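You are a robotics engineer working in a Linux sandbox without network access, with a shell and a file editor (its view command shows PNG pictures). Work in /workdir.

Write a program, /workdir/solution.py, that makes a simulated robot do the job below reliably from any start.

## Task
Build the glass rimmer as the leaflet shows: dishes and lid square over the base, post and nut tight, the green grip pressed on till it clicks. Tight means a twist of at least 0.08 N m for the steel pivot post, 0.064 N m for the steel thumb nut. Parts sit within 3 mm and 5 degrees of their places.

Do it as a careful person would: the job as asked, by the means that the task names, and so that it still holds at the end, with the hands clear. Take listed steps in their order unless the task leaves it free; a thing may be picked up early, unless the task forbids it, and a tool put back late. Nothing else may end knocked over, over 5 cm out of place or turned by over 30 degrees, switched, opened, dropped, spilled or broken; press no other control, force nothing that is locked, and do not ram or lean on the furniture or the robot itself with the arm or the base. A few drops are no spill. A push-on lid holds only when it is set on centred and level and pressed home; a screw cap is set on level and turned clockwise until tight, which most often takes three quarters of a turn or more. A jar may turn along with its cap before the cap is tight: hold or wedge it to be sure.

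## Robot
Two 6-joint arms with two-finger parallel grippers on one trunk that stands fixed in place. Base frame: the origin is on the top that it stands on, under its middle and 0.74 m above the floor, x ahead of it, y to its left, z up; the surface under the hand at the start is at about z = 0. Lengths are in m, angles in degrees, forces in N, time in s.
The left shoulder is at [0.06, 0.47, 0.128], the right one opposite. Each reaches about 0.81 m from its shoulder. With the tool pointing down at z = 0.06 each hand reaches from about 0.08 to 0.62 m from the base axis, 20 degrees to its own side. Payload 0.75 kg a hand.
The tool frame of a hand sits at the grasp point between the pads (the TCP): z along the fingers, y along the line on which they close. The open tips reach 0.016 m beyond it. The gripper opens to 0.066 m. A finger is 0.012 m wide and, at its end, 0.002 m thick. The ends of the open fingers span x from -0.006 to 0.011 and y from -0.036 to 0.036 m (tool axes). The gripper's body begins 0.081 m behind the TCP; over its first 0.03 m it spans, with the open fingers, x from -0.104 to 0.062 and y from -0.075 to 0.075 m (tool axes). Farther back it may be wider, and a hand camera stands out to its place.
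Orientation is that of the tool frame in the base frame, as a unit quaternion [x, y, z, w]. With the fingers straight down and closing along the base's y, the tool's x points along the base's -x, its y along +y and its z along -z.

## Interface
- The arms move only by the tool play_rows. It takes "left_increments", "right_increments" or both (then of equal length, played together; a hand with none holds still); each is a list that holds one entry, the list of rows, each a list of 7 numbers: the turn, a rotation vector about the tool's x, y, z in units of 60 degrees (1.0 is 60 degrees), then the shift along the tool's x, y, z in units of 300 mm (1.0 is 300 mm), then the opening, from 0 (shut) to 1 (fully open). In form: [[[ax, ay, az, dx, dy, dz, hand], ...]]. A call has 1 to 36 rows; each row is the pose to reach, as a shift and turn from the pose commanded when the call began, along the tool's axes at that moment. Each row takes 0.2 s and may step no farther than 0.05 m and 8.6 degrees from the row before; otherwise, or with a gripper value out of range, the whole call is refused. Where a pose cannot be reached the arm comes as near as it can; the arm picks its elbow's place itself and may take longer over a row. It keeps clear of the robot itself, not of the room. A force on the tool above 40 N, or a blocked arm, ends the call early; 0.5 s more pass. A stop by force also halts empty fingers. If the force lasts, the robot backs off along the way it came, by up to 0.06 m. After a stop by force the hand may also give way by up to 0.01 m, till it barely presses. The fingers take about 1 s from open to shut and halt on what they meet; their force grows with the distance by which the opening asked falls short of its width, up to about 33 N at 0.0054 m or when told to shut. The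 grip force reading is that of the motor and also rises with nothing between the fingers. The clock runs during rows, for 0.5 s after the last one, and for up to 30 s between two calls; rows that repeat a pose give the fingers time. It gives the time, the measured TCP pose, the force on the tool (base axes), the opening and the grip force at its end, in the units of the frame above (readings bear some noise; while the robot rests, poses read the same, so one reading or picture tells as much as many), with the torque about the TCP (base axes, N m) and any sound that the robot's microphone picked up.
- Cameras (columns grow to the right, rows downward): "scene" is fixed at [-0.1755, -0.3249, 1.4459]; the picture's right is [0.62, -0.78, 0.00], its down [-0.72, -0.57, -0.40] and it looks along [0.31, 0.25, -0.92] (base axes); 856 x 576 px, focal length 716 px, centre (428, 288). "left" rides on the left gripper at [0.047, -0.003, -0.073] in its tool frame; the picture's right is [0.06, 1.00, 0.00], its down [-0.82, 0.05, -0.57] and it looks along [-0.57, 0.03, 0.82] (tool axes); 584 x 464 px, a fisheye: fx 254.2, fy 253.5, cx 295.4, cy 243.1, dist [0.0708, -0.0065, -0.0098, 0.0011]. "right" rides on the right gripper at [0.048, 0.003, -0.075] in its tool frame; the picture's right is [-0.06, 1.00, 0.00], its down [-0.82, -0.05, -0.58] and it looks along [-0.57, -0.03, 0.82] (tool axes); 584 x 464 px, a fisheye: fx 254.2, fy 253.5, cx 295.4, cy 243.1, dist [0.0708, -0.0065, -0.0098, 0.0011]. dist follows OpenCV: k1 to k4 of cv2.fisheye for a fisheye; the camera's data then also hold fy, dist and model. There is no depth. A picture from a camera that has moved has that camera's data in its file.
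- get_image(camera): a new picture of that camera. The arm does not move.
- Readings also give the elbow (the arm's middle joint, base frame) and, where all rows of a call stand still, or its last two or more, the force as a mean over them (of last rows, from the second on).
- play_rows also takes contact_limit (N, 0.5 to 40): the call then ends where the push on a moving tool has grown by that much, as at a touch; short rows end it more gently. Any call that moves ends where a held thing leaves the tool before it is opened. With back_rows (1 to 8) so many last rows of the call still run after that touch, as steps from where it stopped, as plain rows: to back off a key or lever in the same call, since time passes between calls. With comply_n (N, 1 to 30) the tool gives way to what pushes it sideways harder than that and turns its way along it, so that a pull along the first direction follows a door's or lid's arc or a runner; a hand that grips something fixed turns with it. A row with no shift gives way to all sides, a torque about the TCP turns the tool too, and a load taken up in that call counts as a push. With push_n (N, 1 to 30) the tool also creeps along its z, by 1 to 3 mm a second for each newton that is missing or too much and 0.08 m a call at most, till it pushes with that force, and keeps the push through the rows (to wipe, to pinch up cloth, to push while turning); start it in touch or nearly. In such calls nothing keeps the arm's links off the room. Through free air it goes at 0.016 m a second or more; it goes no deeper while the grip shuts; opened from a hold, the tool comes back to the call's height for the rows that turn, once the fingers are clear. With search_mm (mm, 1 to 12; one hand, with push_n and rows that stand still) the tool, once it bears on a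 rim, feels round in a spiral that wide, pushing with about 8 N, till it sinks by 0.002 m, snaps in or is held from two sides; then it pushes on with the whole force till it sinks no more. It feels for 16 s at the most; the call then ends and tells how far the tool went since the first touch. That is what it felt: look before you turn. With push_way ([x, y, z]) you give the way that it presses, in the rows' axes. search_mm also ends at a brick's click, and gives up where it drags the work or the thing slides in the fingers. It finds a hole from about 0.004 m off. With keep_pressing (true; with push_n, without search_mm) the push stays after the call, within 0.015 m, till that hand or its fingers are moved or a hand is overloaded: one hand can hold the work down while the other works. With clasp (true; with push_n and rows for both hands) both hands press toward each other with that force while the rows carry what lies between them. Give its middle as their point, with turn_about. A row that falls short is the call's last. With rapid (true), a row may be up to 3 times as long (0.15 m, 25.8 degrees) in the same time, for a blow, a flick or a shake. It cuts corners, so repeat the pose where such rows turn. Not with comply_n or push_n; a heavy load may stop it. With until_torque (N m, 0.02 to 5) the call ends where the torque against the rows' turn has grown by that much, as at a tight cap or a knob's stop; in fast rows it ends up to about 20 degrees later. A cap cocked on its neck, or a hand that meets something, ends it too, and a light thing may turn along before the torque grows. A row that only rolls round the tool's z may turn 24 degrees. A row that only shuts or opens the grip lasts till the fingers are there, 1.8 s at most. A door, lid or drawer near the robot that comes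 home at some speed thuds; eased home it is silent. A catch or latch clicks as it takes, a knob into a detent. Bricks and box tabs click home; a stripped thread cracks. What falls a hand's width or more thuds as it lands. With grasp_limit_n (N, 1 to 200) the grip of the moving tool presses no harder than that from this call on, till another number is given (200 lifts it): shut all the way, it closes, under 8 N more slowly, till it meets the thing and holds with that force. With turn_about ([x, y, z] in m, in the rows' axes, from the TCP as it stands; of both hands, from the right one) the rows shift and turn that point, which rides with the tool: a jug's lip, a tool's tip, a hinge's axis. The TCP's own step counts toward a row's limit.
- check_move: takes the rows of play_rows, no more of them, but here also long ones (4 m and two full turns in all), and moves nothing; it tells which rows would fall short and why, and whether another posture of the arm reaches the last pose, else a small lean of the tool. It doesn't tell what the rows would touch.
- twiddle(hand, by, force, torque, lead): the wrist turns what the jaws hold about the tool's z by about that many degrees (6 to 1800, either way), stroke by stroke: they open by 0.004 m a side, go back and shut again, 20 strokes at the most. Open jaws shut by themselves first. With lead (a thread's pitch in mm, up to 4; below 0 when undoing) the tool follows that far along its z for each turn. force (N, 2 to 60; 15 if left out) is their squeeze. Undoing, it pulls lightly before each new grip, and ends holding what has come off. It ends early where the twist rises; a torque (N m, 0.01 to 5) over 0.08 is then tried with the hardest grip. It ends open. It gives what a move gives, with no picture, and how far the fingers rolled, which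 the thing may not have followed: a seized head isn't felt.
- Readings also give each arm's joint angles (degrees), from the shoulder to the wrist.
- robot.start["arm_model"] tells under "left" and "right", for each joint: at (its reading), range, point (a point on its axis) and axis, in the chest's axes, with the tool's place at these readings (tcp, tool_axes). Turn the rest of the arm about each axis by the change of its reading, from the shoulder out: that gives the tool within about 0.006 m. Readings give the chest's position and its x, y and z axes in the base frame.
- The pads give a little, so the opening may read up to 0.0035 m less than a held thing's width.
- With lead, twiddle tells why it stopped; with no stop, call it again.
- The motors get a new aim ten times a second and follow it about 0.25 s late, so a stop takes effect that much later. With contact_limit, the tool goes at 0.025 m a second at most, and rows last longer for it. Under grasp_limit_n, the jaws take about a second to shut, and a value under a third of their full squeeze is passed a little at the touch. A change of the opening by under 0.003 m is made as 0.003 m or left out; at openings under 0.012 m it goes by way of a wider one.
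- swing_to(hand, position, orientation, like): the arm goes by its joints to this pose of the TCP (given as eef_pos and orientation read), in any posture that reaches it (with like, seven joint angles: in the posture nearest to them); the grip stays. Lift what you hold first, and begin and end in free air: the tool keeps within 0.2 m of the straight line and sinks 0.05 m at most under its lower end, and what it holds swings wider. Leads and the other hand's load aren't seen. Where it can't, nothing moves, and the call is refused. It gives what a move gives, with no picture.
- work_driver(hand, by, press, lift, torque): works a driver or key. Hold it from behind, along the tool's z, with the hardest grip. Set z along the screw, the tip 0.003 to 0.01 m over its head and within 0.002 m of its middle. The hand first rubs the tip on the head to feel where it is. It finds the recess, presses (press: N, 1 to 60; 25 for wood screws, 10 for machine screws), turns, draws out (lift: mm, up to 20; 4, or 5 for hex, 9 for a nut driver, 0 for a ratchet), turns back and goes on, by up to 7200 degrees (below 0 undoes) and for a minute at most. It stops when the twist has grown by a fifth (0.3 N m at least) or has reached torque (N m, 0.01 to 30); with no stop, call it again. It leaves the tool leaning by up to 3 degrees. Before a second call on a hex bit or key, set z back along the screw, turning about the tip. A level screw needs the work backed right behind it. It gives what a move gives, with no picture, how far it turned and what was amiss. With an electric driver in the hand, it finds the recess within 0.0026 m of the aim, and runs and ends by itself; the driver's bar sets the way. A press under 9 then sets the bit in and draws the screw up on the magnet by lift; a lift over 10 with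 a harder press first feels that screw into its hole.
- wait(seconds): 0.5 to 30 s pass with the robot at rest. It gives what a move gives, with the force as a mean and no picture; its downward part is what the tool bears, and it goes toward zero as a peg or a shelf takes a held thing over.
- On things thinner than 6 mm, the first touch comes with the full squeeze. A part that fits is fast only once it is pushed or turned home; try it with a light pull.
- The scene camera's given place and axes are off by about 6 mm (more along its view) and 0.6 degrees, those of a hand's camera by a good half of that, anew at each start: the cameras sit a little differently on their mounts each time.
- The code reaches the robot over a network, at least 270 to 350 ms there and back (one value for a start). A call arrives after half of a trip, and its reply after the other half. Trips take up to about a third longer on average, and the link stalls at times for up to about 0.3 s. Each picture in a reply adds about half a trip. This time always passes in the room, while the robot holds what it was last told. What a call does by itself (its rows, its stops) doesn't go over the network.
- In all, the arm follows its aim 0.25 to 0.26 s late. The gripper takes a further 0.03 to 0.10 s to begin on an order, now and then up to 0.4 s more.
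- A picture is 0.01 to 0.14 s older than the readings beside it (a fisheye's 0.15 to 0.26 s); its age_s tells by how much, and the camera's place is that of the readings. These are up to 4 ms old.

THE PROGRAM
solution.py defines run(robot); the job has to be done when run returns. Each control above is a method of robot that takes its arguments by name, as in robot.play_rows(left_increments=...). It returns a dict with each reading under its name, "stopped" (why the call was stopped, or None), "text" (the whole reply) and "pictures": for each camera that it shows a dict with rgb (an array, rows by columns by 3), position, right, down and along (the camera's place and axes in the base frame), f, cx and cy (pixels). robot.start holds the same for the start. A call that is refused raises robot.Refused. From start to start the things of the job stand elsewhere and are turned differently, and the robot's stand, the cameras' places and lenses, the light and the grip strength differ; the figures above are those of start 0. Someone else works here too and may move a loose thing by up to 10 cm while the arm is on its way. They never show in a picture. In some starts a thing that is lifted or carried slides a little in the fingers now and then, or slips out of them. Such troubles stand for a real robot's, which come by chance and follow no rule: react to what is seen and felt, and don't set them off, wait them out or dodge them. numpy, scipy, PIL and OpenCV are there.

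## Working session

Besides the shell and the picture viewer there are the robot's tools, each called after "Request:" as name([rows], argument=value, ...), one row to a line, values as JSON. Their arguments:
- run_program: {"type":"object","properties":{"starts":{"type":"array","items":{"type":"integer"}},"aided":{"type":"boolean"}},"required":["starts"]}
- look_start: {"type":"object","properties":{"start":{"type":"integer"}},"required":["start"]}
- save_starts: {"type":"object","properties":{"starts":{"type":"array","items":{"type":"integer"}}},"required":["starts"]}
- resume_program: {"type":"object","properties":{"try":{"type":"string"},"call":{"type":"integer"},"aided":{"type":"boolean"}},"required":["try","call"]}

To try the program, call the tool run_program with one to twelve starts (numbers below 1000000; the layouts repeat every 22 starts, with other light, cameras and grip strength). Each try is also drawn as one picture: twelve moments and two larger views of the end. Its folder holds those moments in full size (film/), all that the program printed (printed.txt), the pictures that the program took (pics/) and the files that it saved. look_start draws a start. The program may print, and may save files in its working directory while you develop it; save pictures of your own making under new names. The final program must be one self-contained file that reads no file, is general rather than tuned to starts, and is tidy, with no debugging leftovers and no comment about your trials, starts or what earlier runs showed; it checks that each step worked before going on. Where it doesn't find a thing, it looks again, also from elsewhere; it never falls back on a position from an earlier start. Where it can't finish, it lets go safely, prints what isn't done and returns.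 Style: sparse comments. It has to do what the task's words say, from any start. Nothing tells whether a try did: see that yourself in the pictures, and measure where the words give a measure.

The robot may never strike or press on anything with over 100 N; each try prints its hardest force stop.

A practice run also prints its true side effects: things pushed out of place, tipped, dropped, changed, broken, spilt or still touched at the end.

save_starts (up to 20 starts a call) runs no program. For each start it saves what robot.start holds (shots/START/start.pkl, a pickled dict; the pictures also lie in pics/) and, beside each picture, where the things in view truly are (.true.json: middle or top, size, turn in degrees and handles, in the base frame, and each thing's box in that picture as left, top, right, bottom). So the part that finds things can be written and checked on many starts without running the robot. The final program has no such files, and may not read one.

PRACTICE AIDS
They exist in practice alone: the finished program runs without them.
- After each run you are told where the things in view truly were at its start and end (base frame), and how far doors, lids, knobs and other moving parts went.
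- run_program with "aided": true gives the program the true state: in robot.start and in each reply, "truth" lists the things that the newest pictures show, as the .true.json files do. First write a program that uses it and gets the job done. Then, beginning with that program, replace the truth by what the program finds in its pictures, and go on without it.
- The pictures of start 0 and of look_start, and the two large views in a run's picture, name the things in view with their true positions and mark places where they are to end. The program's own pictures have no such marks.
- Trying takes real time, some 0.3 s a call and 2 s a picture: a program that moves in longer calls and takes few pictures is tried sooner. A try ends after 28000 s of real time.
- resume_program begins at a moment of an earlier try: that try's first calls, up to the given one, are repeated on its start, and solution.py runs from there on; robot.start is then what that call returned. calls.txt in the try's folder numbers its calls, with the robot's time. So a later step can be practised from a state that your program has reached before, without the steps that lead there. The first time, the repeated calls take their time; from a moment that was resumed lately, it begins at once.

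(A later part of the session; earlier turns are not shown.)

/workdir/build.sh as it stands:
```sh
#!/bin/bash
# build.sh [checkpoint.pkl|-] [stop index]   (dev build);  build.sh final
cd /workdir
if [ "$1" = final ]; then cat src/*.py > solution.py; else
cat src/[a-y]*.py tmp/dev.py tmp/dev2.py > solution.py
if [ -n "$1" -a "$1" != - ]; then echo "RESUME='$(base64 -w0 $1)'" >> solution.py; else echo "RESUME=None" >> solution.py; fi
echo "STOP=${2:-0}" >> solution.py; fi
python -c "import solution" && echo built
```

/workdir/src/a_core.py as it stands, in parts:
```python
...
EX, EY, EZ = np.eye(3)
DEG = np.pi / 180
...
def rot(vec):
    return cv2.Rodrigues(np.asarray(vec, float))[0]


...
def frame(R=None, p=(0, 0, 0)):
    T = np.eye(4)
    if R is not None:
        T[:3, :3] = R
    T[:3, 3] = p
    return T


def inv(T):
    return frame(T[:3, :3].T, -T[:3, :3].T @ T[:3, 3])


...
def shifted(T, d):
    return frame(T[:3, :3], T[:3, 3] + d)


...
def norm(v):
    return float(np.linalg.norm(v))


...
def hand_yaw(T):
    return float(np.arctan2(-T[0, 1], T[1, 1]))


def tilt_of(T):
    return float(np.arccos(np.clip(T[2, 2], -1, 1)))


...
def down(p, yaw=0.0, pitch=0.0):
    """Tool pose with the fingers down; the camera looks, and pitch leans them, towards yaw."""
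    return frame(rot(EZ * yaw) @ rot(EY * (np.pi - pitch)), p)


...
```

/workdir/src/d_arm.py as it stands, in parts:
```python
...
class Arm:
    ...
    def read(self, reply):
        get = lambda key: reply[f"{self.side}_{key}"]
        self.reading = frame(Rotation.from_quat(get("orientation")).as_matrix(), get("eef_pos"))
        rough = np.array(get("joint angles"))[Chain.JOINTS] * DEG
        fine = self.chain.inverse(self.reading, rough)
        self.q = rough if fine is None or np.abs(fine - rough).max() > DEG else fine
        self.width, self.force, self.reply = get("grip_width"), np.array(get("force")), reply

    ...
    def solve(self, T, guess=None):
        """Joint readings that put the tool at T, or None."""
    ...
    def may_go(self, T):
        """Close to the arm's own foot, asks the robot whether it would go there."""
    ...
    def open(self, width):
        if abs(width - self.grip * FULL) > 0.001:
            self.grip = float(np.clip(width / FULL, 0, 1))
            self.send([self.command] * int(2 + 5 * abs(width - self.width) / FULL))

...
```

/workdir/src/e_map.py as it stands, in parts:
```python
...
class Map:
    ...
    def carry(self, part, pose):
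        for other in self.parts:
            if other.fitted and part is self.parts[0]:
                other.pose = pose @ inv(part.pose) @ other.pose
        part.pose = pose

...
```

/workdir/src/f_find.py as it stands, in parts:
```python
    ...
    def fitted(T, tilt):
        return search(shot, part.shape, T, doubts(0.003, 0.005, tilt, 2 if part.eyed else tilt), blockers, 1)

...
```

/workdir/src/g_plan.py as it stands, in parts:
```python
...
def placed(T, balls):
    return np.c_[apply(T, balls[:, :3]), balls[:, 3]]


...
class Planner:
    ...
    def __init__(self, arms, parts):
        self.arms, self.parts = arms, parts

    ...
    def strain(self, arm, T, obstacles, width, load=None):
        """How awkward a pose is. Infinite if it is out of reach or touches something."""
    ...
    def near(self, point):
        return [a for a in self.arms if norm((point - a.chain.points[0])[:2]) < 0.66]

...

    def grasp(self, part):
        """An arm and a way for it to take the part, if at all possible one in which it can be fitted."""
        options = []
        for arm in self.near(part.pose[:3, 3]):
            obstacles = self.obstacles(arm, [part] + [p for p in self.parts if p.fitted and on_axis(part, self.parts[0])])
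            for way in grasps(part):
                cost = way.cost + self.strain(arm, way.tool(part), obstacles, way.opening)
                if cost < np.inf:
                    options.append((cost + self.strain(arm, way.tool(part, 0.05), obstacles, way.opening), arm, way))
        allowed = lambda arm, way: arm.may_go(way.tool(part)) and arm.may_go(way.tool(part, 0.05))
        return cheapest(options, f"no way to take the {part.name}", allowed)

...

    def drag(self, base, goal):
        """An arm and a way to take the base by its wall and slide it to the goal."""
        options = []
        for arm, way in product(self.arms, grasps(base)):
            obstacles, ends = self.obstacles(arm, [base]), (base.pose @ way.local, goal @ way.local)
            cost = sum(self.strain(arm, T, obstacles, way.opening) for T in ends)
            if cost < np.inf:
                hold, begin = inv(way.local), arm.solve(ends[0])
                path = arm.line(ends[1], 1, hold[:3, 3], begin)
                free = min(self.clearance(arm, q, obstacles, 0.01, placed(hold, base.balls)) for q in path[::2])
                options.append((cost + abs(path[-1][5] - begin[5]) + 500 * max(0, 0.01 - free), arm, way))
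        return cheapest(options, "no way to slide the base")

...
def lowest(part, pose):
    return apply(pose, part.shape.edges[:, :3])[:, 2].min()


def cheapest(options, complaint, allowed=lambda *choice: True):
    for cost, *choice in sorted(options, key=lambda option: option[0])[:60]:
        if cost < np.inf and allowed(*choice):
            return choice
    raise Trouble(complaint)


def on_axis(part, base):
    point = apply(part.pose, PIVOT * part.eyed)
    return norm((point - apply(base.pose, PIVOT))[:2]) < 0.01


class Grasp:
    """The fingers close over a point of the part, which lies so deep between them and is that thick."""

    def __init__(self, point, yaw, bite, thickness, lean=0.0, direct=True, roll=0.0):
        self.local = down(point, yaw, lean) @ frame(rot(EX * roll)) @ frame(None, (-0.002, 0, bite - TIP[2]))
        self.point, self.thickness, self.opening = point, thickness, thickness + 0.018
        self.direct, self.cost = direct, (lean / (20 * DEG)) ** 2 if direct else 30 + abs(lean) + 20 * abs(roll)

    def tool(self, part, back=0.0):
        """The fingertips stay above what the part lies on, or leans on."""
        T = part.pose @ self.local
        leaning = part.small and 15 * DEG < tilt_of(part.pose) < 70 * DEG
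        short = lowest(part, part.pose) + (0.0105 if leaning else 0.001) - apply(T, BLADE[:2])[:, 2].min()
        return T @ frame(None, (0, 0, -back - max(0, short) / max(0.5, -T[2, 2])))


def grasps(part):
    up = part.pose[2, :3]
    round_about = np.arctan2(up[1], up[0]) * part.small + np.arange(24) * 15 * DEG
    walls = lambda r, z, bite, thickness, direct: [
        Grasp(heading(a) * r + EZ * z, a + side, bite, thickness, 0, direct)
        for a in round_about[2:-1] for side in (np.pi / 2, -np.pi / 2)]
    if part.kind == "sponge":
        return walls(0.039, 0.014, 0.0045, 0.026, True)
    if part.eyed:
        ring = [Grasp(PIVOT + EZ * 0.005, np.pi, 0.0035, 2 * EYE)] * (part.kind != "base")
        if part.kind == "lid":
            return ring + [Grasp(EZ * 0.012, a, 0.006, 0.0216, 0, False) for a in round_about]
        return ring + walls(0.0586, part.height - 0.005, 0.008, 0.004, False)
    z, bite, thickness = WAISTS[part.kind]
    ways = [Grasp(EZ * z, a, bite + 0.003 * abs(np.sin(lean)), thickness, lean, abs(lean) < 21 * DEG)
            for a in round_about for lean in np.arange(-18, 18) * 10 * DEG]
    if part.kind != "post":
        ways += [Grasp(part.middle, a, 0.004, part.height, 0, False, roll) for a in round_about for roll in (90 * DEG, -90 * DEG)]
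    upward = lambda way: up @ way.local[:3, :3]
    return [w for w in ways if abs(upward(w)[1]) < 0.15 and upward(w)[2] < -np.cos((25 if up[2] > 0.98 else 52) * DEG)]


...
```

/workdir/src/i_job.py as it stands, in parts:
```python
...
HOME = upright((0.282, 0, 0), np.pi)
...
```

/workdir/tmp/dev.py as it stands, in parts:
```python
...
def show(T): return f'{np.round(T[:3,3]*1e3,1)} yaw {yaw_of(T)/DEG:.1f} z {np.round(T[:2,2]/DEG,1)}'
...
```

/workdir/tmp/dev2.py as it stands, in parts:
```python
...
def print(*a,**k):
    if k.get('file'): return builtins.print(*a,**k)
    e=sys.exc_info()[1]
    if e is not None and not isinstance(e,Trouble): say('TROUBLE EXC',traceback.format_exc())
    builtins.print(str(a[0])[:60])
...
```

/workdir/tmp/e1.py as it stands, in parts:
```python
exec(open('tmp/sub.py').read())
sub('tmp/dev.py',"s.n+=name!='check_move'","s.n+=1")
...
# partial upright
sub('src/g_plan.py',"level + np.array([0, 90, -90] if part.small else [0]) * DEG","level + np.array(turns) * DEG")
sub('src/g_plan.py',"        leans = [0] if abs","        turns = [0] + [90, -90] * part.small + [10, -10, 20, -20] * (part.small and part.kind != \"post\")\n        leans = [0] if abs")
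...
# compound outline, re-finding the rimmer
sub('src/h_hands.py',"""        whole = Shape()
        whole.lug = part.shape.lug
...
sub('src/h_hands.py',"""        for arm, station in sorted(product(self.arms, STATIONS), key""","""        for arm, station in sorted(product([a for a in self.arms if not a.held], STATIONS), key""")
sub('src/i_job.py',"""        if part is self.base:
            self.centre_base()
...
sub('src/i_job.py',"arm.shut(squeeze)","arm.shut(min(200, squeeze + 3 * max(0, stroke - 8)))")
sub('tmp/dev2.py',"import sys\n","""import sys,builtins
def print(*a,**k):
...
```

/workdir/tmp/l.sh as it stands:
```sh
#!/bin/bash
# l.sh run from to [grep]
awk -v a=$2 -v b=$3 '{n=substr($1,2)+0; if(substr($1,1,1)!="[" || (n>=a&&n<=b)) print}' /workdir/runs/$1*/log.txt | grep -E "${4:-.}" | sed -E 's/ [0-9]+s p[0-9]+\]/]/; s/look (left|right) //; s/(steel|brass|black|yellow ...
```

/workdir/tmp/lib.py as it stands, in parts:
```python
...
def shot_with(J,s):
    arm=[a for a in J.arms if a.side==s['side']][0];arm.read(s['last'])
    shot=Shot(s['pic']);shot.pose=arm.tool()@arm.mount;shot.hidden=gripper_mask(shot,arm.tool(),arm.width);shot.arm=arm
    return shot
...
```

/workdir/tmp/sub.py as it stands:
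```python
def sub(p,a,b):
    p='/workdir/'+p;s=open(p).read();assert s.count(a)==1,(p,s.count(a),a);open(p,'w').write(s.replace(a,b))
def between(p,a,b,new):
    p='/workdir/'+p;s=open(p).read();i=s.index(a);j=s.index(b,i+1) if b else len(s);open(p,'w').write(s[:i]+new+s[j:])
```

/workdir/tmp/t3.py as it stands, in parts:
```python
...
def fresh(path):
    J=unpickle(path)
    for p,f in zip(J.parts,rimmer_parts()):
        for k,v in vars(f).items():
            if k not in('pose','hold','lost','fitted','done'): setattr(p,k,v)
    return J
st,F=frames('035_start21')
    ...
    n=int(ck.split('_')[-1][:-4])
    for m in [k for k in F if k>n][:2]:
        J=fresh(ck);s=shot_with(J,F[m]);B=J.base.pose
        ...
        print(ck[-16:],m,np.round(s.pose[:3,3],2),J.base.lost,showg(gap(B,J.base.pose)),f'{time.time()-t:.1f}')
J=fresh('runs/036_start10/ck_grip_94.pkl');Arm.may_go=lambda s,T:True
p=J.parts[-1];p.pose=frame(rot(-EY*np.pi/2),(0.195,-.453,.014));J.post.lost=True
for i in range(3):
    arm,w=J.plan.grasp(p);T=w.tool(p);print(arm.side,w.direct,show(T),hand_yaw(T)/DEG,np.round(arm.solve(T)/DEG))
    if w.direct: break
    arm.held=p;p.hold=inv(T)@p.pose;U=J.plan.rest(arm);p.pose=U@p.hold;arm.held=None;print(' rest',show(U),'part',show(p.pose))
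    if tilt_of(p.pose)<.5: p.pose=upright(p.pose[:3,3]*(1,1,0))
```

```bash
cd /workdir && python - <<'E'
exec(open('tmp/sub.py').read())
sub('src/g_plan.py',"30 + abs(lean) + 20 * abs(roll)","30 + 10 * abs(lean) + 20 * abs(roll)")
sub('tmp/t3.py',"for m in [k for k in F if k>n][:2]:","for m in [k for k in F if k<n][-1:]+[k for k in F if k>n and norm((shot_with(fresh(ck),F[k]).pose-fresh(ck).base.pose)[:2,3])<.2][:1]:")
sub('tmp/t3.py',"for i in range(3):","for i in range(4):")
E
sed -i 's/for k in F if k>n and/for k in F if n+40>k>n and/' tmp/t3.py; python tmp/t3.py
```

```text
k_sponge_233.pkl 229 [ 0.2 -0.   0.2] False [-0.2 -0.1  0. ]mm [-0.   0.  -0.2]deg 1.1
k_sponge_233.pkl 257 [ 0.2 -0.   0.1] False [ 0.4 -0.4  0. ]mm [ 0.   0.  -0.3]deg 0.7
/ck_dish_269.pkl 263 [ 0.2 -0.   0.1] True [30.  72.1  0. ]mm [-0.   0.  17.2]deg 0.7
/ck_dish_269.pkl 289 [0.1 0.  0.2] True [30.  72.1  0. ]mm [-0.   0.  17.2]deg 0.7
k_spacer_310.pkl 309 [0.1 0.  0.1] True [30.  72.1  0. ]mm [-0.   0.  17.2]deg 0.6
k_spacer_310.pkl 330 [ 0.1 -0.   0.2] False [1.2 1.2 0. ]mm [-0.   0.  -0.2]deg 0.9
/ck_dish_342.pkl 341 [ 0.1 -0.   0.1] True [30.  72.1  0. ]mm [-0.  -0.  17.2]deg 0.6
/ck_dish_342.pkl 363 [ 0.2 -0.   0.2] True [30.  72.1  0. ]mm [-0.  -0.  17.2]deg 0.7
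k_spacer_380.pkl 379 [ 0.1 -0.   0.1] True [30.  72.1  0. ]mm [-0.   0.  17.2]deg 0.6
k_spacer_380.pkl 386 [0.3 0.2 0.1] True [30.  72.1  0. ]mm [-0.   0.  17.2]deg 0.6
k_spacer_392.pkl 388 [0.3 0.2 0.1] True [30.  72.1  0. ]mm [-0.   0.  17.2]deg 0.6
k_spacer_392.pkl 395 [0.3 0.2 0.1] True [30.  72.1  0. ]mm [-0.   0.  17.2]deg 0.9
/ck_dish_438.pkl 437 [ 0.1 -0.   0.1] True [30.  72.1  0. ]mm [-0.   0.  17.2]deg 0.7
/ck_dish_438.pkl 456 [ 0.2 -0.   0.2] True [30.  72.1  0. ]mm [-0.   0.  17.2]deg 0.9
k_spacer_474.pkl 473 [ 0.1 -0.   0.2] True [30.  72.1  0. ]mm [ 0.  -0.  17.2]deg 0.8
k_spacer_474.pkl 494 [ 0.1 -0.   0.2] False [-1.   0.9 -0.1]mm [-0.   0.1  0.4]deg 1.3
1/ck_lid_514.pkl 513 [ 0.1 -0.   0.2] True [30.  72.1  0. ]mm [ 0.  -0.  17.2]deg 0.9
1/ck_lid_514.pkl 536 [0.1 0.  0.2] True [30.  72.1  0. ]mm [ 0.  -0.  17.2]deg 1.1
1/ck_nut_553.pkl 552 [0.1 0.  0.2] True [30.  72.1  0. ]mm [ 0.  -0.  17.2]deg 1.1
1/ck_nut_553.pkl 576 [ 0.1 -0.   0.2] False [-1.2  0.3  0. ]mm [-0.   0.2 -0.1]deg 1.6
/ck_grip_750.pkl 749 [ 0.2 -0.   0.2] True [30.  72.1  0. ]mm [ 0.  -0.  17.2]deg 0.9
/ck_grip_750.pkl 774 [0.2 0.  0.2] False [-0.6 -0.9 -0.1]mm [-0.   0.1 -0.7]deg 1.5
right False [ 186.3 -453.    20.1] yaw 0.0 z [-19.6   0. ] -0.0 [  5. -11. 151.   3.  61.   4.]
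 rest [195.7 -87.5  20.5] yaw 60.0 z [ -9.8 -17. ] part [200.  -80.   14.4] yaw 60.0 z [-28.6 -49.6]
right False [193.2 -91.8  21.9] yaw 60.0 z [ 9.8 17. ] 59.99999999999999 [ 72.  11. 122.  -8.  28.  21.]
 rest [193.2 -91.8  21.9] yaw 60.0 z [ 9.8 17. ] part [200.  -80.   14.4] yaw 60.0 z [-28.6 -49.6]
right False [193.2 -91.8  21.9] yaw 60.0 z [ 9.8 17. ] 59.99999999999999 [ 72.  11. 122.  -8.  28.  21.]
 rest [193.2 -91.8  21.9] yaw 60.0 z [ 9.8 17. ] part [200.  -80.   14.4] yaw 60.0 z [-28.6 -49.6]
right False [193.2 -91.8  21.9] yaw 60.0 z [ 9.8 17. ] 59.99999999999999 [ 72.  11. 122.  -8.  28.  21.]
 rest [193.2 -91.8  21.9] yaw 60.0 z [ 9.8 17. ] part [200.  -80.   14.4] yaw 60.0 z [-28.6 -49.6]
```

```bash
cd /workdir && cat > tmp/e2.py <<'E'
exec(open('tmp/sub.py').read())
between('src/g_plan.py',"    def grasp(self, part):","    def drag(self",'''    def ways(self, part, pose, arms):
        options, beside = [], [p for p in self.parts if p.fitted and part.fitted]
        for arm in arms:
            obstacles = self.obstacles(arm, [part] + beside)
            for way in grasps(part, pose):
                cost = way.cost + self.strain(arm, way.tool(pose), obstacles, way.opening)
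                if cost < np.inf:
                    options.append((cost + self.strain(arm, way.tool(pose, 0.05), obstacles, way.opening), arm, way))
        return options

    def grasp(self, part):
        """An arm and a way for it to take the part, if at all possible one in which it can be fitted."""
        allowed = lambda arm, way: arm.may_go(way.tool(part.pose)) and arm.may_go(way.tool(part.pose, 0.05))
        return cheapest(self.ways(part, part.pose, self.near(part.pose[:3, 3])), f"no way to take the {part.name}", allowed)

    def rest(self, arm):
        """A tool pose that sets the held part on a free place: on its feet if the hand can do that, else on its side."""
        part, options = arm.held, []
        obstacles, load = self.obstacles(arm, [part], 0.012), placed(part.hold, part.balls)
        turns = [0] + [90, -90] * part.small + [10, -10, 20, -20] * (part.small and part.kind != "post")
        leans = [0] if abs(part.hold[1, 2]) > 0.7 else np.arctan2(-part.hold[0, 2], -part.hold[2, 2]) + np.array(turns) * DEG
        for yaw, lean in product(np.arange(12) * 30 * DEG, leans):
            T = down((0, 0, 0), yaw, lean)
            pose = T @ part.hold
            for x, y in product((0.44, 0.4, 0.48, 0.3, 0.2), (0.04, 0, 0.08, -0.05)) if T[2, 2] < -0.2 else ():
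                U = shifted(T, (x - pose[0, 3], y * arm.sign - pose[1, 3], 0.0005 - lowest(part, pose)))
                on_board = np.abs(placed(U, load)[:, 1]).max() > 0.125
                cost = 30 * min(1, tilt_of(pose) ** 2) + 50 * on_board + 2 * (x < 0.4)
                options.append((cost + self.strain(arm, U, obstacles, 0.045, load), U))
        afterwards = lambda U: min([o[0] for o in self.ways(part, U @ part.hold, [arm])] + [60])
        best = sorted(options, key=lambda option: option[0])[:60]
        return cheapest([(cost + (afterwards(U) if part.eyed or cost > 30 else 0), U) for cost, U in best if cost < best[0][0] + 6],
                        f"no place to set the {part.name} down")[0]

''')
between('src/g_plan.py',"def on_axis","class Grasp","")
sub('src/g_plan.py',"    def __init__(self, point, yaw, bite, thickness, lean=0.0, direct=True, roll=0.0):\n        self.local","    def __init__(self, part, point, yaw, bite, thickness, lean=0.0, direct=True, roll=0.0):\n        self.part = part\n        self.local")
sub('src/g_plan.py',"""    def tool(self, part, back=0.0):
        \"\"\"The fingertips stay above what the part lies on, or leans on.\"\"\"
        T = part.pose @ self.local
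        leaning = part.small and 15 * DEG < tilt_of(part.pose) < 70 * DEG
        short = lowest(part, part.pose) +""","""    def tool(self, pose, back=0.0):
        \"\"\"The tool's pose for that pose of the part. The fingertips stay above what it lies on, or leans on.\"\"\"
        T = pose @ self.local
        leaning = self.part.small and 15 * DEG < tilt_of(pose) < 70 * DEG
        short = lowest(self.part, pose) +""")
s=open('src/g_plan.py').read()
i=s.index('def grasps(part)');t=s[i:].replace('def grasps(part)','def grasps(part, pose)').replace('part.pose[2, :3]','pose[2, :3]').replace('Grasp(','Grasp(part, ')
s=s[:i]+t
s=s.replace('grasps(base)','grasps(base, base.pose)')
open('src/g_plan.py','w').write(s)
import re
for f in ('src/h_hands.py','src/i_job.py','tmp/dev2.py'):
    s=open(f).read();s=re.sub(r'way\.tool\(part\b(?!\.)','way.tool(part.pose',s);open(f,'w').write(s)
s=open('tmp/t3.py').read();s=s[:s.index('st,F=')]+s[s.index("J=fresh('runs/036"):]
s=s.replace('w.tool(p)','w.tool(p.pose)').replace("U=J.plan.rest(arm);","t=time.time();U=J.plan.rest(arm);print(time.time()-t);")
s+='''
J.map.carry(J.base,HOME)
for k in (7,9,1,2):
  p=J.parts[k];J.parts[3].lost=True;old=p.pose
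  if k==1: p.pose=frame(rot(EX*np.pi/2),(.35,-.3,.021));p.lost=False
  for i in range(3):
    opts=J.plan.ways(p,p.pose,J.plan.near(p.pose[:3,3]))
    arm,w=cheapest([o for o in opts if i or k in(1,2) or not o[2].direct],'');T=w.tool(p.pose);print(p.name,arm.side,w.direct,show(T),hand_yaw(T)/DEG,np.round(arm.solve(T)/DEG))
    if w.direct and k!=2 or k==2 and i: break
    arm.held=p;p.hold=inv(T)@p.pose;t=time.time();U=J.plan.rest(arm);p.pose=U@p.hold;arm.held=None;print(' rest',f'{time.time()-t:.1f}',show(U),'part',show(p.pose))
  p.pose=old
'''
open('tmp/t3.py','w').write(s)
E
python tmp/e2.py; grep -n "way.tool" src/*.py | cut -c1-150; python tmp/t3.py
```

```text
src/g_plan.py:125:                cost = way.cost + self.strain(arm, way.tool(pose), obstacles, way.opening)
src/g_plan.py:127:                    options.append((cost + self.strain(arm, way.tool(pose, 0.05), obstacles, way.opening), arm, way))
src/g_plan.py:132:        allowed = lambda arm, way: arm.may_go(way.tool(part.pose)) and arm.may_go(way.tool(part.pose, 0.05))
src/h_hands.py:219:        self.travel(arm, way.tool(part.pose, 0.05))
src/h_hands.py:222:        arm.move(way.tool(part.pose, 0.02), 0.06)
src/h_hands.py:224:        self.align(arm, lambda: way.tool(part.pose), mark)
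right False [ 186.3 -453.    20.1] yaw 0.0 z [-19.6   0. ] -0.0 [  5. -11. 151.   3.  61.   4.]
4.6430580615997314
 rest [484.3 -87.5  20.5] yaw 120.0 z [  9.8 -17. ] part [480.  -80.   14.4] yaw 120.0 z [ 28.6 -49.6]
right False [488.2 -94.2  21.6] yaw 120.0 z [-18.4  31.9] 119.99999999999999 [  28.   52.   56.   42.   78. -102.]
6.139369249343872
 rest [199.  -80.6  22.1] yaw -150.0 z [24.8 14.3] part [200.  -80.    4.2] yaw -150.0 z [17.   9.8]
right True [201.  -81.7  23. ] yaw 0.0 z [ 0. -0.] -59.99999999999999 [ 70.  21. 103.   1.  57. 131.]
red dish left False [311.8 363.   38.6] yaw 159.1 z [ 0.1 -0.4] 44.81736538997431 [ 23.  -3. 134.   0.  48.  68.]
 rest 7.3 [388.3  67.6  25.5] yaw 0.0 z [-0. -0.] part [440.   40.    0.5] yaw 105.0 z [-0. -0.]
red dish left True [419.3 117.3  18. ] yaw 102.1 z [ 0. -0.] -75.00000000000003 [ 45.  36.  77.  -0.  66. -30.]
black lid right False [ 472.7 -239.2   33.5] yaw -6.1 z [0.2 0.9] 156.494697756629 [  29.   29.   86.    2.   64. -127.]
 rest 2.0 [441.  -41.7  22.5] yaw 0.0 z [ 0. -0.] part [440.  -40.    0.5] yaw -105.0 z [ 0. -0.]
black lid right True [ 419.3 -117.3   18. ] yaw 15.9 z [0. 0.] 74.99999999999996 [ 44.  37.  76.   1.  67. -30.]
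steel post right False [ 350.  -380.8   27.4] yaw 90.0 z [-0.  36.8] 90.0 [  -8.    9.  133.   50.   57. -132.]
 rest 2.1 [393.6 -80.   81.3] yaw 180.0 z [43.9 -0. ] part [400.  -80.    0.5] yaw 90.0 z [ 0. -0.]
steel post right True [398.  -80.   85.5] yaw 0.0 z [-0.  0.] 180.0 [  49.   35.   66.    1.   80. -130.]
yellow sponge right True [ 468.9 -422.7   34.3] yaw -94.6 z [0.  0.3] -90.01277788372333 [  6.  20. 102.   1.  58.  97.]
 rest 0.9 [ 367.2 -101.2   26. ] yaw 0.0 z [ 0. -0.] part [400.  -80.    0.5] yaw 30.0 z [-0. -0.]
yellow sponge right True [ 373.8 -109.    26. ] yaw -123.7 z [ 0. -0.] -45.00000000000002 [49. 31. 84.  1. 65. 95.]
```

```bash
cd /workdir && ./build.sh
```

```text
built
```

Request:
run_program(starts=[44,48,53,54,60,57,47,51], aided=true)

```text
start 44: the program ran to its end; ended at 1874 s after 1064 calls; force stops 0; side effects: none; picture: runs/038_start44/film.png
truly, at the start (base frame, m): black rimmer base middle [0.263, 0.028, 0.013], turned 144.0 degrees; yellow sponge ring middle [0.453, -0.416, 0.018], turned -59.0 degrees; white salt dish middle [0.182, -0.336, 0.019], turned 179.0 degrees; brass spacer middle [0.48, 0.288, 0.015], turned -90.0 degrees; pink sugar dish middle [0.411, 0.427, 0.02], turned -87.0 degrees; brass spacer middle [0.293, 0.231, 0.015], turned -86.0 degrees; red spice dish middle [0.256, 0.418, 0.02], turned -87.0 degrees; brass spacer middle [0.183, 0.227, 0.012], turned -14.0 degrees; black rimmer lid middle [0.378, -0.191, 0.022], turned 72.0 degrees; steel pivot post middle [0.319, -0.45, 0.062], turned -175.0 degrees; steel thumb nut middle [0.237, 0.216, 0.018], turned 139.0 degrees; green lid grip middle [0.339, -0.399, 0.019], turned -161.0 degrees; left rimmer board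 middle [0.337, 0.366, 0.005], turned -87.0 degrees; right rimmer board middle [0.351, -0.352, 0.011], turned -85.0 degrees; rimmer leaflet middle [0.616, 0.383, 0.133], turned -90.0 degrees
truly, at the end (base frame, m): black rimmer base middle [0.246, -0.008, 0.013], turned 166.0 degrees; white salt dish middle [0.248, -0.008, 0.037], turned 166.0 degrees; brass spacer middle [0.186, 0.008, 0.042], turned 42.0 degrees; pink sugar dish middle [0.247, -0.009, 0.059], turned 165.0 degrees; brass spacer middle [0.186, 0.008, 0.086], turned 69.0 degrees; red spice dish middle [0.248, -0.008, 0.081], turned 166.0 degrees; brass spacer middle [0.186, 0.007, 0.064], turned -15.0 degrees; black rimmer lid middle [0.247, -0.009, 0.105], turned 165.0 degrees; steel pivot post middle [0.186, 0.007, 0.061], turned -67.0 degrees; steel thumb nut middle [0.186, 0.007, 0.109], turned -116.0 degrees; green lid grip middle [0.265, -0.013, 0.118], turned -114.0 degrees; right rimmer board middle [0.349, -0.352, 0.011], turned -85.0 degrees; left rimmer board middle [0.336, 0.366, 0.005], turned -87.0 degrees; rimmer leaflet middle [0.616, 0.383, 0.133], turned -90.0 degrees
Trouble: the yellow sponge isn't where it was.
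Trouble: the right arm can't reach [ 0.4 -0.   0.1].
Trouble: the white dish isn't where it was.
Trouble: the right arm stopped: stopped in row 8 (right hand
Trouble: the black lid is no longer in the fingers.
built

start 48: the program ran to its end; ended at 1857 s after 1031 calls; force stops 0; side effects: none; picture: runs/038_start48/film.png
truly, at the start (base frame, m): black rimmer base middle [0.227, 0.005, 0.013], turned -7.0 degrees; yellow sponge ring middle [0.404, -0.458, 0.018], turned -2.0 degrees; white salt dish middle [0.231, -0.275, 0.02], turned 148.0 degrees; brass spacer middle [0.287, 0.313, 0.015], turned 121.0 degrees; pink sugar dish middle [0.408, 0.387, 0.02], turned -86.0 degrees; brass spacer middle [0.288, 0.204, 0.015], turned -43.0 degrees; red spice dish middle [0.227, 0.444, 0.02], turned -136.0 degrees; brass spacer middle [0.182, 0.196, 0.013], turned 59.0 degrees; black rimmer lid middle [0.457, -0.272, 0.022], turned -29.0 degrees; steel pivot post middle [0.293, -0.448, 0.062], turned -178.0 degrees; steel thumb nut middle [0.401, 0.227, 0.018], turned -41.0 degrees; green lid grip middle [0.518, -0.441, 0.01], turned 141.0 degrees; left rimmer board middle [0.334, 0.325, 0.005], turned -86.0 degrees; rimmer leaflet middle [0.616, 0.383, 0.133], turned -90.0 degrees; right rimmer board middle [0.33, -0.352, 0.011], turned -88.0 degrees
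truly, at the end (base frame, m): black rimmer base middle [0.245, 0.006, 0.013], turned 176.0 degrees; white salt dish middle [0.246, 0.006, 0.037], turned 177.0 degrees; brass spacer middle [0.183, 0.01, 0.042], turned 136.0 degrees; pink sugar dish middle [0.246, 0.007, 0.059], turned 176.0 degrees; brass spacer middle [0.182, 0.01, 0.086], turned -137.0 degrees; red spice dish middle [0.246, 0.006, 0.081], turned 176.0 degrees; brass spacer middle [0.183, 0.01, 0.064], turned 40.0 degrees; black rimmer lid middle [0.246, 0.006, 0.105], turned 176.0 degrees; steel pivot post middle [0.182, 0.011, 0.061], turned 178.0 degrees; steel thumb nut middle [0.182, 0.011, 0.109], turned -141.0 degrees; green lid grip middle [0.264, 0.005, 0.118], turned -97.0 degrees; right rimmer board middle [0.33, -0.352, 0.011], turned -88.0 degrees; left rimmer board middle [0.333, 0.325, 0.005], turned -86.0 degrees; rimmer leaflet middle [0.616, 0.383, 0.133], turned -90.0 degrees
Trouble: the left arm can't reach [ 0.4 -0.   0.1].
Trouble: the left arm can't reach [ 0.4 -0.   0.1].
built

start 53: the program ran to its end; ended at 1832 s after 973 calls; force stops 0; side effects: none; picture: runs/038_start53/film.png
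truly, at the start (base frame, m): black rimmer base middle [0.315, 0.041, 0.013], turned -100.0 degrees; yellow sponge ring middle [0.472, -0.456, 0.018], turned 0.0 degrees; white salt dish middle [0.203, -0.315, 0.02], turned 102.0 degrees; brass spacer middle [0.318, 0.286, 0.015], turned 113.0 degrees; pink sugar dish middle [0.426, 0.403, 0.02], turned -90.0 degrees; brass spacer middle [0.314, 0.21, 0.015], turned -103.0 degrees; red spice dish middle [0.27, 0.404, 0.02], turned -90.0 degrees; brass spacer middle [0.189, 0.191, 0.011], turned 170.0 degrees; black rimmer lid middle [0.515, -0.26, 0.021], turned -127.0 degrees; steel pivot post middle [0.306, -0.442, 0.062], turned 179.0 degrees; steel thumb nut middle [0.403, 0.26, 0.018], turned -152.0 degrees; green lid grip middle [0.384, -0.449, 0.019], turned -89.0 degrees; left rimmer board middle [0.348, 0.347, 0.005], turned -90.0 degrees; rimmer leaflet middle [0.616, 0.383, 0.133], turned -90.0 degrees; right rimmer board middle [0.347, -0.348, 0.011], turned -91.0 degrees
truly, at the end (base frame, m): black rimmer base middle [0.245, 0.005, 0.013], turned 156.0 degrees; white salt dish middle [0.246, 0.004, 0.037], turned 155.0 degrees; brass spacer middle [0.188, 0.031, 0.042], turned -106.0 degrees; pink sugar dish middle [0.246, 0.005, 0.059], turned 156.0 degrees; brass spacer middle [0.188, 0.031, 0.064], turned 49.0 degrees; red spice dish middle [0.246, 0.005, 0.081], turned 156.0 degrees; brass spacer middle [0.188, 0.031, 0.086], turned -73.0 degrees; black rimmer lid middle [0.246, 0.004, 0.105], turned 155.0 degrees; steel pivot post middle [0.188, 0.031, 0.061], turned -151.0 degrees; steel thumb nut middle [0.188, 0.031, 0.109], turned -18.0 degrees; green lid grip middle [0.262, -0.004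, 0.118], turned 115.0 degrees; right rimmer board middle [0.346, -0.348, 0.011], turned -91.0 degrees; left rimmer board middle [0.347, 0.347, 0.005], turned -90.0 degrees; rimmer leaflet middle [0.616, 0.383, 0.133], turned -90.0 degrees
Trouble: the left arm can't reach [0.2 0.  0.2].
built

start 54: the program ran to its end; ended at 859 s after 330 calls; force stops 0; side effects: rim post is still touched; picture: runs/038_start54/film.png
truly, at the start (base frame, m): black rimmer base middle [0.285, -0.008, 0.013], turned -63.0 degrees; yellow sponge ring middle [0.508, -0.421, 0.018], turned 109.0 degrees; white salt dish middle [0.105, -0.265, 0.011], turned 94.0 degrees; brass spacer middle [0.291, 0.186, 0.015], turned 142.0 degrees; pink sugar dish middle [0.418, 0.382, 0.02], turned 81.0 degrees; brass spacer middle [0.297, 0.264, 0.015], turned -119.0 degrees; red spice dish middle [0.27, 0.385, 0.02], turned -90.0 degrees; brass spacer middle [0.238, 0.233, 0.015], turned 180.0 degrees; black rimmer lid middle [0.469, -0.224, 0.022], turned 112.0 degrees; steel pivot post middle [0.323, -0.422, 0.062], turned -179.0 degrees; steel thumb nut middle [0.383, 0.221, 0.018], turned 108.0 degrees; green lid grip middle [0.185, -0.453, 0.014], turned -89.0 degrees; left rimmer board middle [0.348, 0.328, 0.005], turned -90.0 degrees; right rimmer board middle [0.361, -0.327, 0.011], turned -89.0 degrees; rimmer leaflet middle [0.616, 0.383, 0.133], turned -90.0 degrees
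truly, at the end (base frame, m): black rimmer base middle [0.262, 0.0, 0.013], turned 178.0 degrees; yellow sponge ring middle [0.508, -0.422, 0.018], turned 109.0 degrees; white salt dish middle [0.105, -0.265, 0.011], turned 94.0 degrees; brass spacer middle [0.291, 0.186, 0.015], turned 142.0 degrees; pink sugar dish middle [0.418, 0.382, 0.02], turned 81.0 degrees; brass spacer middle [0.297, 0.264, 0.015], turned -119.0 degrees; red spice dish middle [0.27, 0.385, 0.02], turned -90.0 degrees; brass spacer middle [0.238, 0.233, 0.015], turned 180.0 degrees; black rimmer lid middle [0.468, -0.224, 0.022], turned 112.0 degrees; steel pivot post middle [0.314, -0.302, 0.198], turned -114.0 degrees; steel thumb nut middle [0.383, 0.221, 0.018], turned 108.0 degrees; green lid grip middle [0.185, -0.453, 0.014], turned -89.0 degrees; left rimmer board middle [0.348, 0.328, 0.005], turned -90.0 degrees; right rimmer board middle [0.361, -0.327, 0.011], turned -89.0 degrees; rimmer leaflet middle [0.616, 0.383, 0.133], turned -90.0 degrees
Trouble: no way to hold the base.
Trouble: no way to hold the base.
Trouble: no way to hold the base.
Trouble: no way to hold the base.
Trouble: no way to hold the base.
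Trouble: no way to hold the base.
Trouble: no way to hold the base.
Trouble: no way to hold the base.
EXC

start 60: the program ran to its end; ended at 2281 s after 924 calls; force stops 0; side effects: none; picture: runs/038_start60/film.png
truly, at the start (base frame, m): black rimmer base middle [0.212, -0.027, 0.013], turned -49.0 degrees; yellow sponge ring middle [0.487, -0.441, 0.018], turned 103.0 degrees; white salt dish middle [0.22, -0.286, 0.02], turned -159.0 degrees; brass spacer middle [0.319, 0.244, 0.015], turned -57.0 degrees; pink sugar dish middle [0.426, 0.385, 0.02], turned -90.0 degrees; brass spacer middle [0.327, 0.199, 0.015], turned 89.0 degrees; red spice dish middle [0.27, 0.385, 0.02], turned -90.0 degrees; brass spacer middle [0.253, 0.216, 0.015], turned -143.0 degrees; black rimmer lid middle [0.427, -0.279, 0.022], turned -86.0 degrees; steel pivot post middle [0.322, -0.45, 0.062], turned -176.0 degrees; steel thumb nut middle [0.185, 0.208, 0.013], turned -80.0 degrees; green lid grip middle [0.369, -0.468, 0.019], turned 97.0 degrees; left rimmer board middle [0.348, 0.328, 0.005], turned -90.0 degrees; right rimmer board middle [0.355, -0.352, 0.011], turned -86.0 degrees; rimmer leaflet middle [0.616, 0.383, 0.133], turned -90.0 degrees
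truly, at the end (base frame, m): black rimmer base middle [0.253, -0.006, 0.013], turned -175.0 degrees; white salt dish middle [0.255, -0.006, 0.037], turned -175.0 degrees; brass spacer middle [0.191, -0.011, 0.064], turned -132.0 degrees; pink sugar dish middle [0.255, -0.006, 0.059], turned -174.0 degrees; brass spacer middle [0.191, -0.012, 0.042], turned 18.0 degrees; red spice dish middle [0.254, -0.006, 0.081], turned -175.0 degrees; black rimmer lid middle [0.254, -0.005, 0.105], turned -175.0 degrees; steel pivot post middle [0.191, -0.012, 0.061], turned 65.0 degrees; steel thumb nut middle [0.185, 0.208, 0.013], turned -80.0 degrees; green lid grip middle [0.368, -0.468, 0.019], turned 97.0 degrees; left rimmer board middle [0.348, 0.328, 0.005], turned -90.0 degrees; right rimmer board middle [0.354, -0.352, 0.011], turned -86.0 degrees; rimmer leaflet middle [0.616, 0.383, 0.133], turned -90.0 degrees
Trouble: the steel nut is nowhere to be seen.
Trouble: the steel nut is nowhere to be seen.
Trouble: the steel nut is nowhere to be seen.
Trouble: the steel nut is nowhere to be seen.
Trouble: the steel nut is nowhere to be seen.
Trouble: the steel nut is nowhere to be seen.
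Trouble: the steel nut is nowhere to be seen.
Trouble: the steel nut is nowhere to be seen.
EXC

start 57: the program ran to its end; ended at 1427 s after 373 calls; force stops 0; side effects: none; picture: runs/038_start57/film.png
truly, at the start (base frame, m): black rimmer base middle [0.264, 0.031, 0.013], turned -106.0 degrees; yellow sponge ring middle [0.476, -0.45, 0.018], turned 32.0 degrees; white salt dish middle [0.132, -0.295, 0.016], turned -177.0 degrees; brass spacer middle [0.359, 0.19, 0.015], turned 30.0 degrees; pink sugar dish middle [0.426, 0.385, 0.02], turned -90.0 degrees; brass spacer middle [0.331, 0.26, 0.015], turned 28.0 degrees; red spice dish middle [0.263, 0.444, 0.02], turned 175.0 degrees; brass spacer middle [0.188, 0.189, 0.012], turned -144.0 degrees; black rimmer lid middle [0.397, -0.232, 0.022], turned -17.0 degrees; steel pivot post middle [0.307, -0.433, 0.062], turned -177.0 degrees; steel thumb nut middle [0.27, 0.185, 0.018], turned 17.0 degrees; green lid grip middle [0.359, -0.455, 0.019], turned -8.0 degrees; left rimmer board middle [0.348, 0.328, 0.005], turned -90.0 degrees; right rimmer board middle [0.341, -0.336, 0.011], turned -87.0 degrees; rimmer leaflet middle [0.616, 0.383, 0.133], turned -90.0 degrees
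truly, at the end (base frame, m): black rimmer base middle [0.264, 0.031, 0.013], turned -106.0 degrees; yellow sponge ring middle [0.476, -0.45, 0.018], turned 32.0 degrees; white salt dish middle [0.132, -0.295, 0.016], turned -177.0 degrees; brass spacer middle [0.359, 0.19, 0.015], turned 30.0 degrees; pink sugar dish middle [0.426, 0.385, 0.02], turned -90.0 degrees; brass spacer middle [0.331, 0.26, 0.015], turned 28.0 degrees; red spice dish middle [0.263, 0.444, 0.02], turned 175.0 degrees; brass spacer middle [0.188, 0.189, 0.012], turned -144.0 degrees; black rimmer lid middle [0.397, -0.232, 0.022], turned -17.0 degrees; steel pivot post middle [0.307, -0.433, 0.062], turned -177.0 degrees; steel thumb nut middle [0.27, 0.185, 0.018], turned 17.0 degrees; green lid grip middle [0.359, -0.455, 0.019], turned -8.0 degrees; right rimmer board middle [0.341, -0.336, 0.011], turned -87.0 degrees; left rimmer board middle [0.348, 0.328, 0.005], turned -90.0 degrees; rimmer leaflet middle [0.616, 0.383, 0.133], turned -90.0 degrees; red t-shirt middle [0.429, -0.732, 0.042], its own corners (two of the hem, then the upper outer ends) [[0.306, -0.734, 0.004], [0.444, -0.712, 0.001], [0.337, -0.858, 0.002], [0.355, -0.67, 0.001]], the middle of its top edge [0.558, -0.762, 0.004], 13% lying open
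Trouble: the black base is nowhere to be seen.
Trouble: the black base is nowhere to be seen.
Trouble: the black base is nowhere to be seen.
Trouble: the black base is nowhere to be seen.
Trouble: the black base is nowhere to be seen.
Trouble: the black base is nowhere to be seen.
Trouble: the black base is nowhere to be seen.
Trouble: the black base is nowhere to be seen.
EXC

start 47: the program ran to its end; ended at 2098 s after 1098 calls; force stops 0; side effects: none; picture: runs/038_start47/film.png
truly, at the start (base frame, m): black rimmer base middle [0.266, 0.019, 0.013], turned -103.0 degrees; yellow sponge ring middle [0.411, -0.42, 0.018], turned -71.0 degrees; white salt dish middle [0.194, -0.287, 0.021], turned 18.0 degrees; brass spacer middle [0.198, 0.187, 0.015], turned -20.0 degrees; pink sugar dish middle [0.426, 0.385, 0.02], turned -90.0 degrees; brass spacer middle [0.369, 0.19, 0.015], turned -79.0 degrees; red spice dish middle [0.274, 0.369, 0.02], turned 180.0 degrees; brass spacer middle [0.248, 0.199, 0.015], turned 86.0 degrees; black rimmer lid middle [0.486, -0.231, 0.022], turned 122.0 degrees; steel pivot post middle [0.312, -0.443, 0.062], turned -177.0 degrees; steel thumb nut middle [0.448, 0.233, 0.018], turned 180.0 degrees; green lid grip middle [0.258, -0.466, 0.019], turned 63.0 degrees; left rimmer board middle [0.348, 0.328, 0.005], turned -90.0 degrees; rimmer leaflet middle [0.616, 0.383, 0.133], turned -90.0 degrees; right rimmer board middle [0.347, -0.346, 0.011], turned -87.0 degrees
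truly, at the end (base frame, m): black rimmer base middle [0.246, 0.004, 0.013], turned 164.0 degrees; white salt dish middle [0.248, 0.004, 0.037], turned 164.0 degrees; brass spacer middle [0.186, 0.021, 0.042], turned -96.0 degrees; pink sugar dish middle [0.247, 0.004, 0.059], turned 164.0 degrees; brass spacer middle [0.186, 0.022, 0.086], turned 176.0 degrees; red spice dish middle [0.246, 0.004, 0.081], turned 163.0 degrees; brass spacer middle [0.186, 0.022, 0.064], turned -1.0 degrees; black rimmer lid middle [0.246, 0.004, 0.105], turned 164.0 degrees; steel pivot post middle [0.186, 0.022, 0.061], turned 148.0 degrees; steel thumb nut middle [0.186, 0.022, 0.109], turned 62.0 degrees; green lid grip middle [0.264, -0.001, 0.118], turned 46.0 degrees; right rimmer board middle [0.349, -0.343, 0.011], turned -87.0 degrees; left rimmer board middle [0.344, 0.33, 0.005], turned -91.0 degrees; rimmer leaflet middle [0.616, 0.383, 0.133], turned -90.0 degrees
Trouble: the left arm can't reach [0.2 0.  0.2].
Trouble: the left arm stopped: stopped in row 1 (left hand):
built

start 51: the program ran to its end; ended at 1166 s after 608 calls; force stops 0; side effects: rim pad is still touched; picture: runs/038_start51/film.png
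truly, at the start (base frame, m): black rimmer base middle [0.281, 0.005, 0.013], turned 83.0 degrees; yellow sponge ring middle [0.509, -0.457, 0.018], turned -162.0 degrees; white salt dish middle [0.231, -0.269, 0.02], turned -93.0 degrees; brass spacer middle [0.189, 0.219, 0.015], turned 118.0 degrees; pink sugar dish middle [0.407, 0.414, 0.02], turned -91.0 degrees; brass spacer middle [0.291, 0.315, 0.015], turned 179.0 degrees; red spice dish middle [0.259, 0.47, 0.02], turned 75.0 degrees; brass spacer middle [0.37, 0.226, 0.015], turned -88.0 degrees; black rimmer lid middle [0.39, -0.249, 0.022], turned 95.0 degrees; steel pivot post middle [0.326, -0.444, 0.062], turned 176.0 degrees; steel thumb nut middle [0.451, 0.25, 0.018], turned 71.0 degrees; green lid grip middle [0.361, -0.406, 0.019], turned -179.0 degrees; left rimmer board middle [0.328, 0.36, 0.005], turned -91.0 degrees; rimmer leaflet middle [0.611, 0.37, 0.133], turned -89.0 degrees; right rimmer board middle [0.372, -0.352, 0.011], turned -94.0 degrees
truly, at the end (base frame, m): black rimmer base middle [0.257, -0.011, 0.013], turned 178.0 degrees; yellow sponge ring middle [0.398, -0.083, 0.04], turned -127.0 degrees; white salt dish middle [0.231, -0.269, 0.02], turned -93.0 degrees; brass spacer middle [0.189, 0.219, 0.015], turned 118.0 degrees; pink sugar dish middle [0.407, 0.414, 0.02], turned -91.0 degrees; brass spacer middle [0.291, 0.315, 0.015], turned 179.0 degrees; red spice dish middle [0.259, 0.47, 0.02], turned 75.0 degrees; brass spacer middle [0.37, 0.226, 0.015], turned -88.0 degrees; black rimmer lid middle [0.39, -0.249, 0.022], turned 95.0 degrees; steel pivot post middle [0.194, -0.009, 0.061], turned 36.0 degrees; steel thumb nut middle [0.451, 0.25, 0.018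], turned 71.0 degrees; green lid grip middle [0.36, -0.406, 0.019], turned -179.0 degrees; left rimmer board middle [0.328, 0.36, 0.005], turned -91.0 degrees; right rimmer board middle [0.372, -0.352, 0.011], turned -94.0 degrees; rimmer leaflet middle [0.611, 0.37, 0.133], turned -89.0 degrees
Trouble: no way to lay the sponge in.
Trouble: the yellow sponge isn't where it was.
Trouble: no way to lay the sponge in.
Trouble: no way to lay the sponge in.
Trouble: no way to lay the sponge in.
Trouble: no way to lay the sponge in.
Trouble: no way to lay the sponge in.
Trouble: no way to lay the sponge in.
EXC
```

```bash
cd /workdir
ls -la --time-style=full-iso runs/038_start*/log.txt | awk '{print $7,$9}'; for s in 44 48 53 47; do echo == $s; W=190 tmp/l.sh 038_start$s 0 2000 'TROUBLE|BUILT|LOST|SKEWS|NUDGE|THERE' | sed "s/'_run_module_as_main', '_run_code', //; s/'build', //; s/'attempt', //"; done
```

```text
22:48:51.515614947 runs/038_start44/log.txt
22:54:16.843628669 runs/038_start47/log.txt
22:47:49.083612314 runs/038_start48/log.txt
22:27:09.187560017 runs/038_start51/log.txt
22:47:28.550234790 runs/038_start53/log.txt
22:21:35.399545938 runs/038_start54/log.txt
22:28:03.463562306 runs/038_start57/log.txt
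22:46:06.987608007 runs/038_start60/log.txt
== 44
[46] LOST [] [array([0.3, -0.1, -0.2, -2.6, 1.3, 0.4]), array([-0.4, -1 , -0.3, 2.4, -0.5, 4.3])]
[372] TROUBLE the sponge isn't where it was ['fit', 'fit_sponge', 'pick', 'take', 'look']
[429] TROUBLE the right arm can't reach [0.4 -0 0.1] ['fit', 'fit_ring', 'pick', 'set_down', 'withdraw', 'move', 'line']
[440] TROUBLE the white dish isn't where it was ['fit', 'fit_ring', 'pick', 'take', 'look']
[700] TROUBLE the right arm stopped: stopped in row 8 (right hand): the held thing left the tool; the coanded pose is now the measured one ['fit_ring', 'pick', 'rise', 'move', 'follow', 'sen
[704] TROUBLE the lid is no longer in the fingers ['recover', 'look', 'lose']
[1031] SKEWS [-0.4, -0.8, -0.8, -1.6] true [0.3 -0.7 -0.7 -1.4]
[1041] NUDGE lid 3.0 3.3
[1046] SKEWS [-0.4, -0.8, -0.8, -1.4] true [0.3 -0.7 -0.7 -1.4]
[1056] NUDGE lid 1.3 1.8
[1061] SKEWS [-0.4, -1.0, 0.0, -0.4] true [0.3 -0.7 0.3 -0.7]
[1064] BUILT [0.3, -0.7, 0.3, -0.7]
== 48
[48] LOST [] [array([-0.6, -0.3, 0.2, 0.7, 0.6, 5.3]), array([-1.5, -0.1, 0.3, 2.1, 1.6, 2.8])]
[510] TROUBLE the left arm can't reach [0.4 -0 0.1] ['fit_ring', 'pick', 'set_down', 'travel', 'go', 'move', 'line']
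[519] TROUBLE the left arm can't reach [0.4 -0 0.1] ['recover', 'set_down', 'withdraw', 'move', 'line']
[997] SKEWS [-1.2, -0.4, -0.6, -0.8] true [0 0.7 0.7 0.9]
[1007] NUDGE white dish 3.0 2.2
[1012] SKEWS [0.4, 1.2, 0.8, 0.8] true [0.3 1.7 1 0.9]
[1024] NUDGE pink dish 3.0 3.3
[1028] SKEWS [-0.4, -0.2, -0.4, -0.6] true [0.3 0.7 0 0 ]
[1031] BUILT [0.3, 0.7, 0.0, 0.0]
== 53
[44] LOST [] [array([-0.8, 0 , -1.3, 0.5, 2.3, -1.3]), array([-0.6, -0.1, -0.1, 2.4, -1.2, -1 ])]
[775] TROUBLE the left arm can't reach [0.2 0 0.2] ['fit', 'fit_nut', 'rise', 'move', 'line']
[783] THERE nut [196.3 24.3 99.2] yaw 168.1 z [0.8 -0.1] [191 23 101.] yaw -7.0 0
[890] SKEWS [0.4, 0.0, 1.2, -0.2] true [0.9 -0.6 0.8 -0.4]
[900] NUDGE red dish 3.0 3.3
[904] SKEWS [0.8, -0.2, 1.2, -0.2] true [0.9 -0.6 0.8 -0.4]
[917] NUDGE red dish 1.5 1.9
[921] SKEWS [1.4, 0.0, 0.4, -1.2] true [0.9 -0.6 0.3 -1.5]
[934] NUDGE white dish 1.3 1.5
[939] SKEWS [-0.8, -1.2, -0.8, -2.2] true [-0.6 -1.4 -1.2 -2.4]
[950] NUDGE pink dish 3.0 3.3
[955] SKEWS [0.0, -1.2, -1.0, -2.2] true [-0.6 -1.4 -1.2 -2.4]
[965] NUDGE pink dish 1.6 0.9
[970] SKEWS [-0.2, 0.4, 0.6, -0.4] true [-0.6 0.3 0.3 -0.6]
[973] BUILT [-0.6, 0.3, 0.3, -0.6]
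== 47
[46] LOST [] [array([1.5, 0.6, -0.6, -2.2, -0.2, 2.4]), array([0.1, 0 , 0.1, -2.3, 1.8, -0.1])]
[809] TROUBLE the left arm can't reach [0.2 0 0.2] ['fit', 'fit_nut', 'rise', 'move', 'line']
[814] THERE nut [190.7 33 99 ] yaw 157.8 z [0.6 -0 ] [193 36 101.] yaw 55.0 0
[863] TROUBLE the left arm stopped: stopped in row 1 (left hand): the held thing left the tool; the coanded pose is now the measured one ['fit', 'fit_nut', 'screw', 'roll
[868] THERE nut [184.2 21.3 99.5] yaw 163.5 z [0.1 -0.4] [186 24 101.] yaw 61.0 0
[978] SKEWS [-0.0, -1.8, -0.6, -0.8] true [1.1 -1.4 0.2 1.1]
[989] NUDGE pink dish 3.0 3.4
[994] SKEWS [-0.6, -1.6, -0.4, 0.4] true [1.1 -0.7 0.2 1.1]
[1005] NUDGE pink dish 1.1 1.5
[1010] SKEWS [0.4, 0.4, 1.6, 1.8] true [1.1 0.9 2 2.6]
[1023] NUDGE red dish 3.0 3.4
[1027] SKEWS [0.2, 0.6, 0.4, 1.4] true [1.1 0.9 1.1 1.8]
[1038] NUDGE lid 2.8 2.8
[1042] SKEWS [0.6, 0.8, 0.4, 1.6] true [1.1 0.9 0.9 1.1]
[1055] NUDGE lid 0.5 0.9
[1059] SKEWS [1.2, 1.2, -0.4, -1.0] true [1.1 0.9 -0.9 -0 ]
[1074] NUDGE white dish 2.4 2.6
[1079] SKEWS [0.8, 0.6, -1.2, -0.2] true [0.4 0.2 -0.9 -0.9]
[1090] NUDGE red dish 2.0 2.2
[1095] SKEWS [0.4, 0.4, -0.4, 0.6] true [0.4 0.2 -0.2 -0 ]
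[1098] BUILT [0.4, 0.2, -0.2, -0.0]
```

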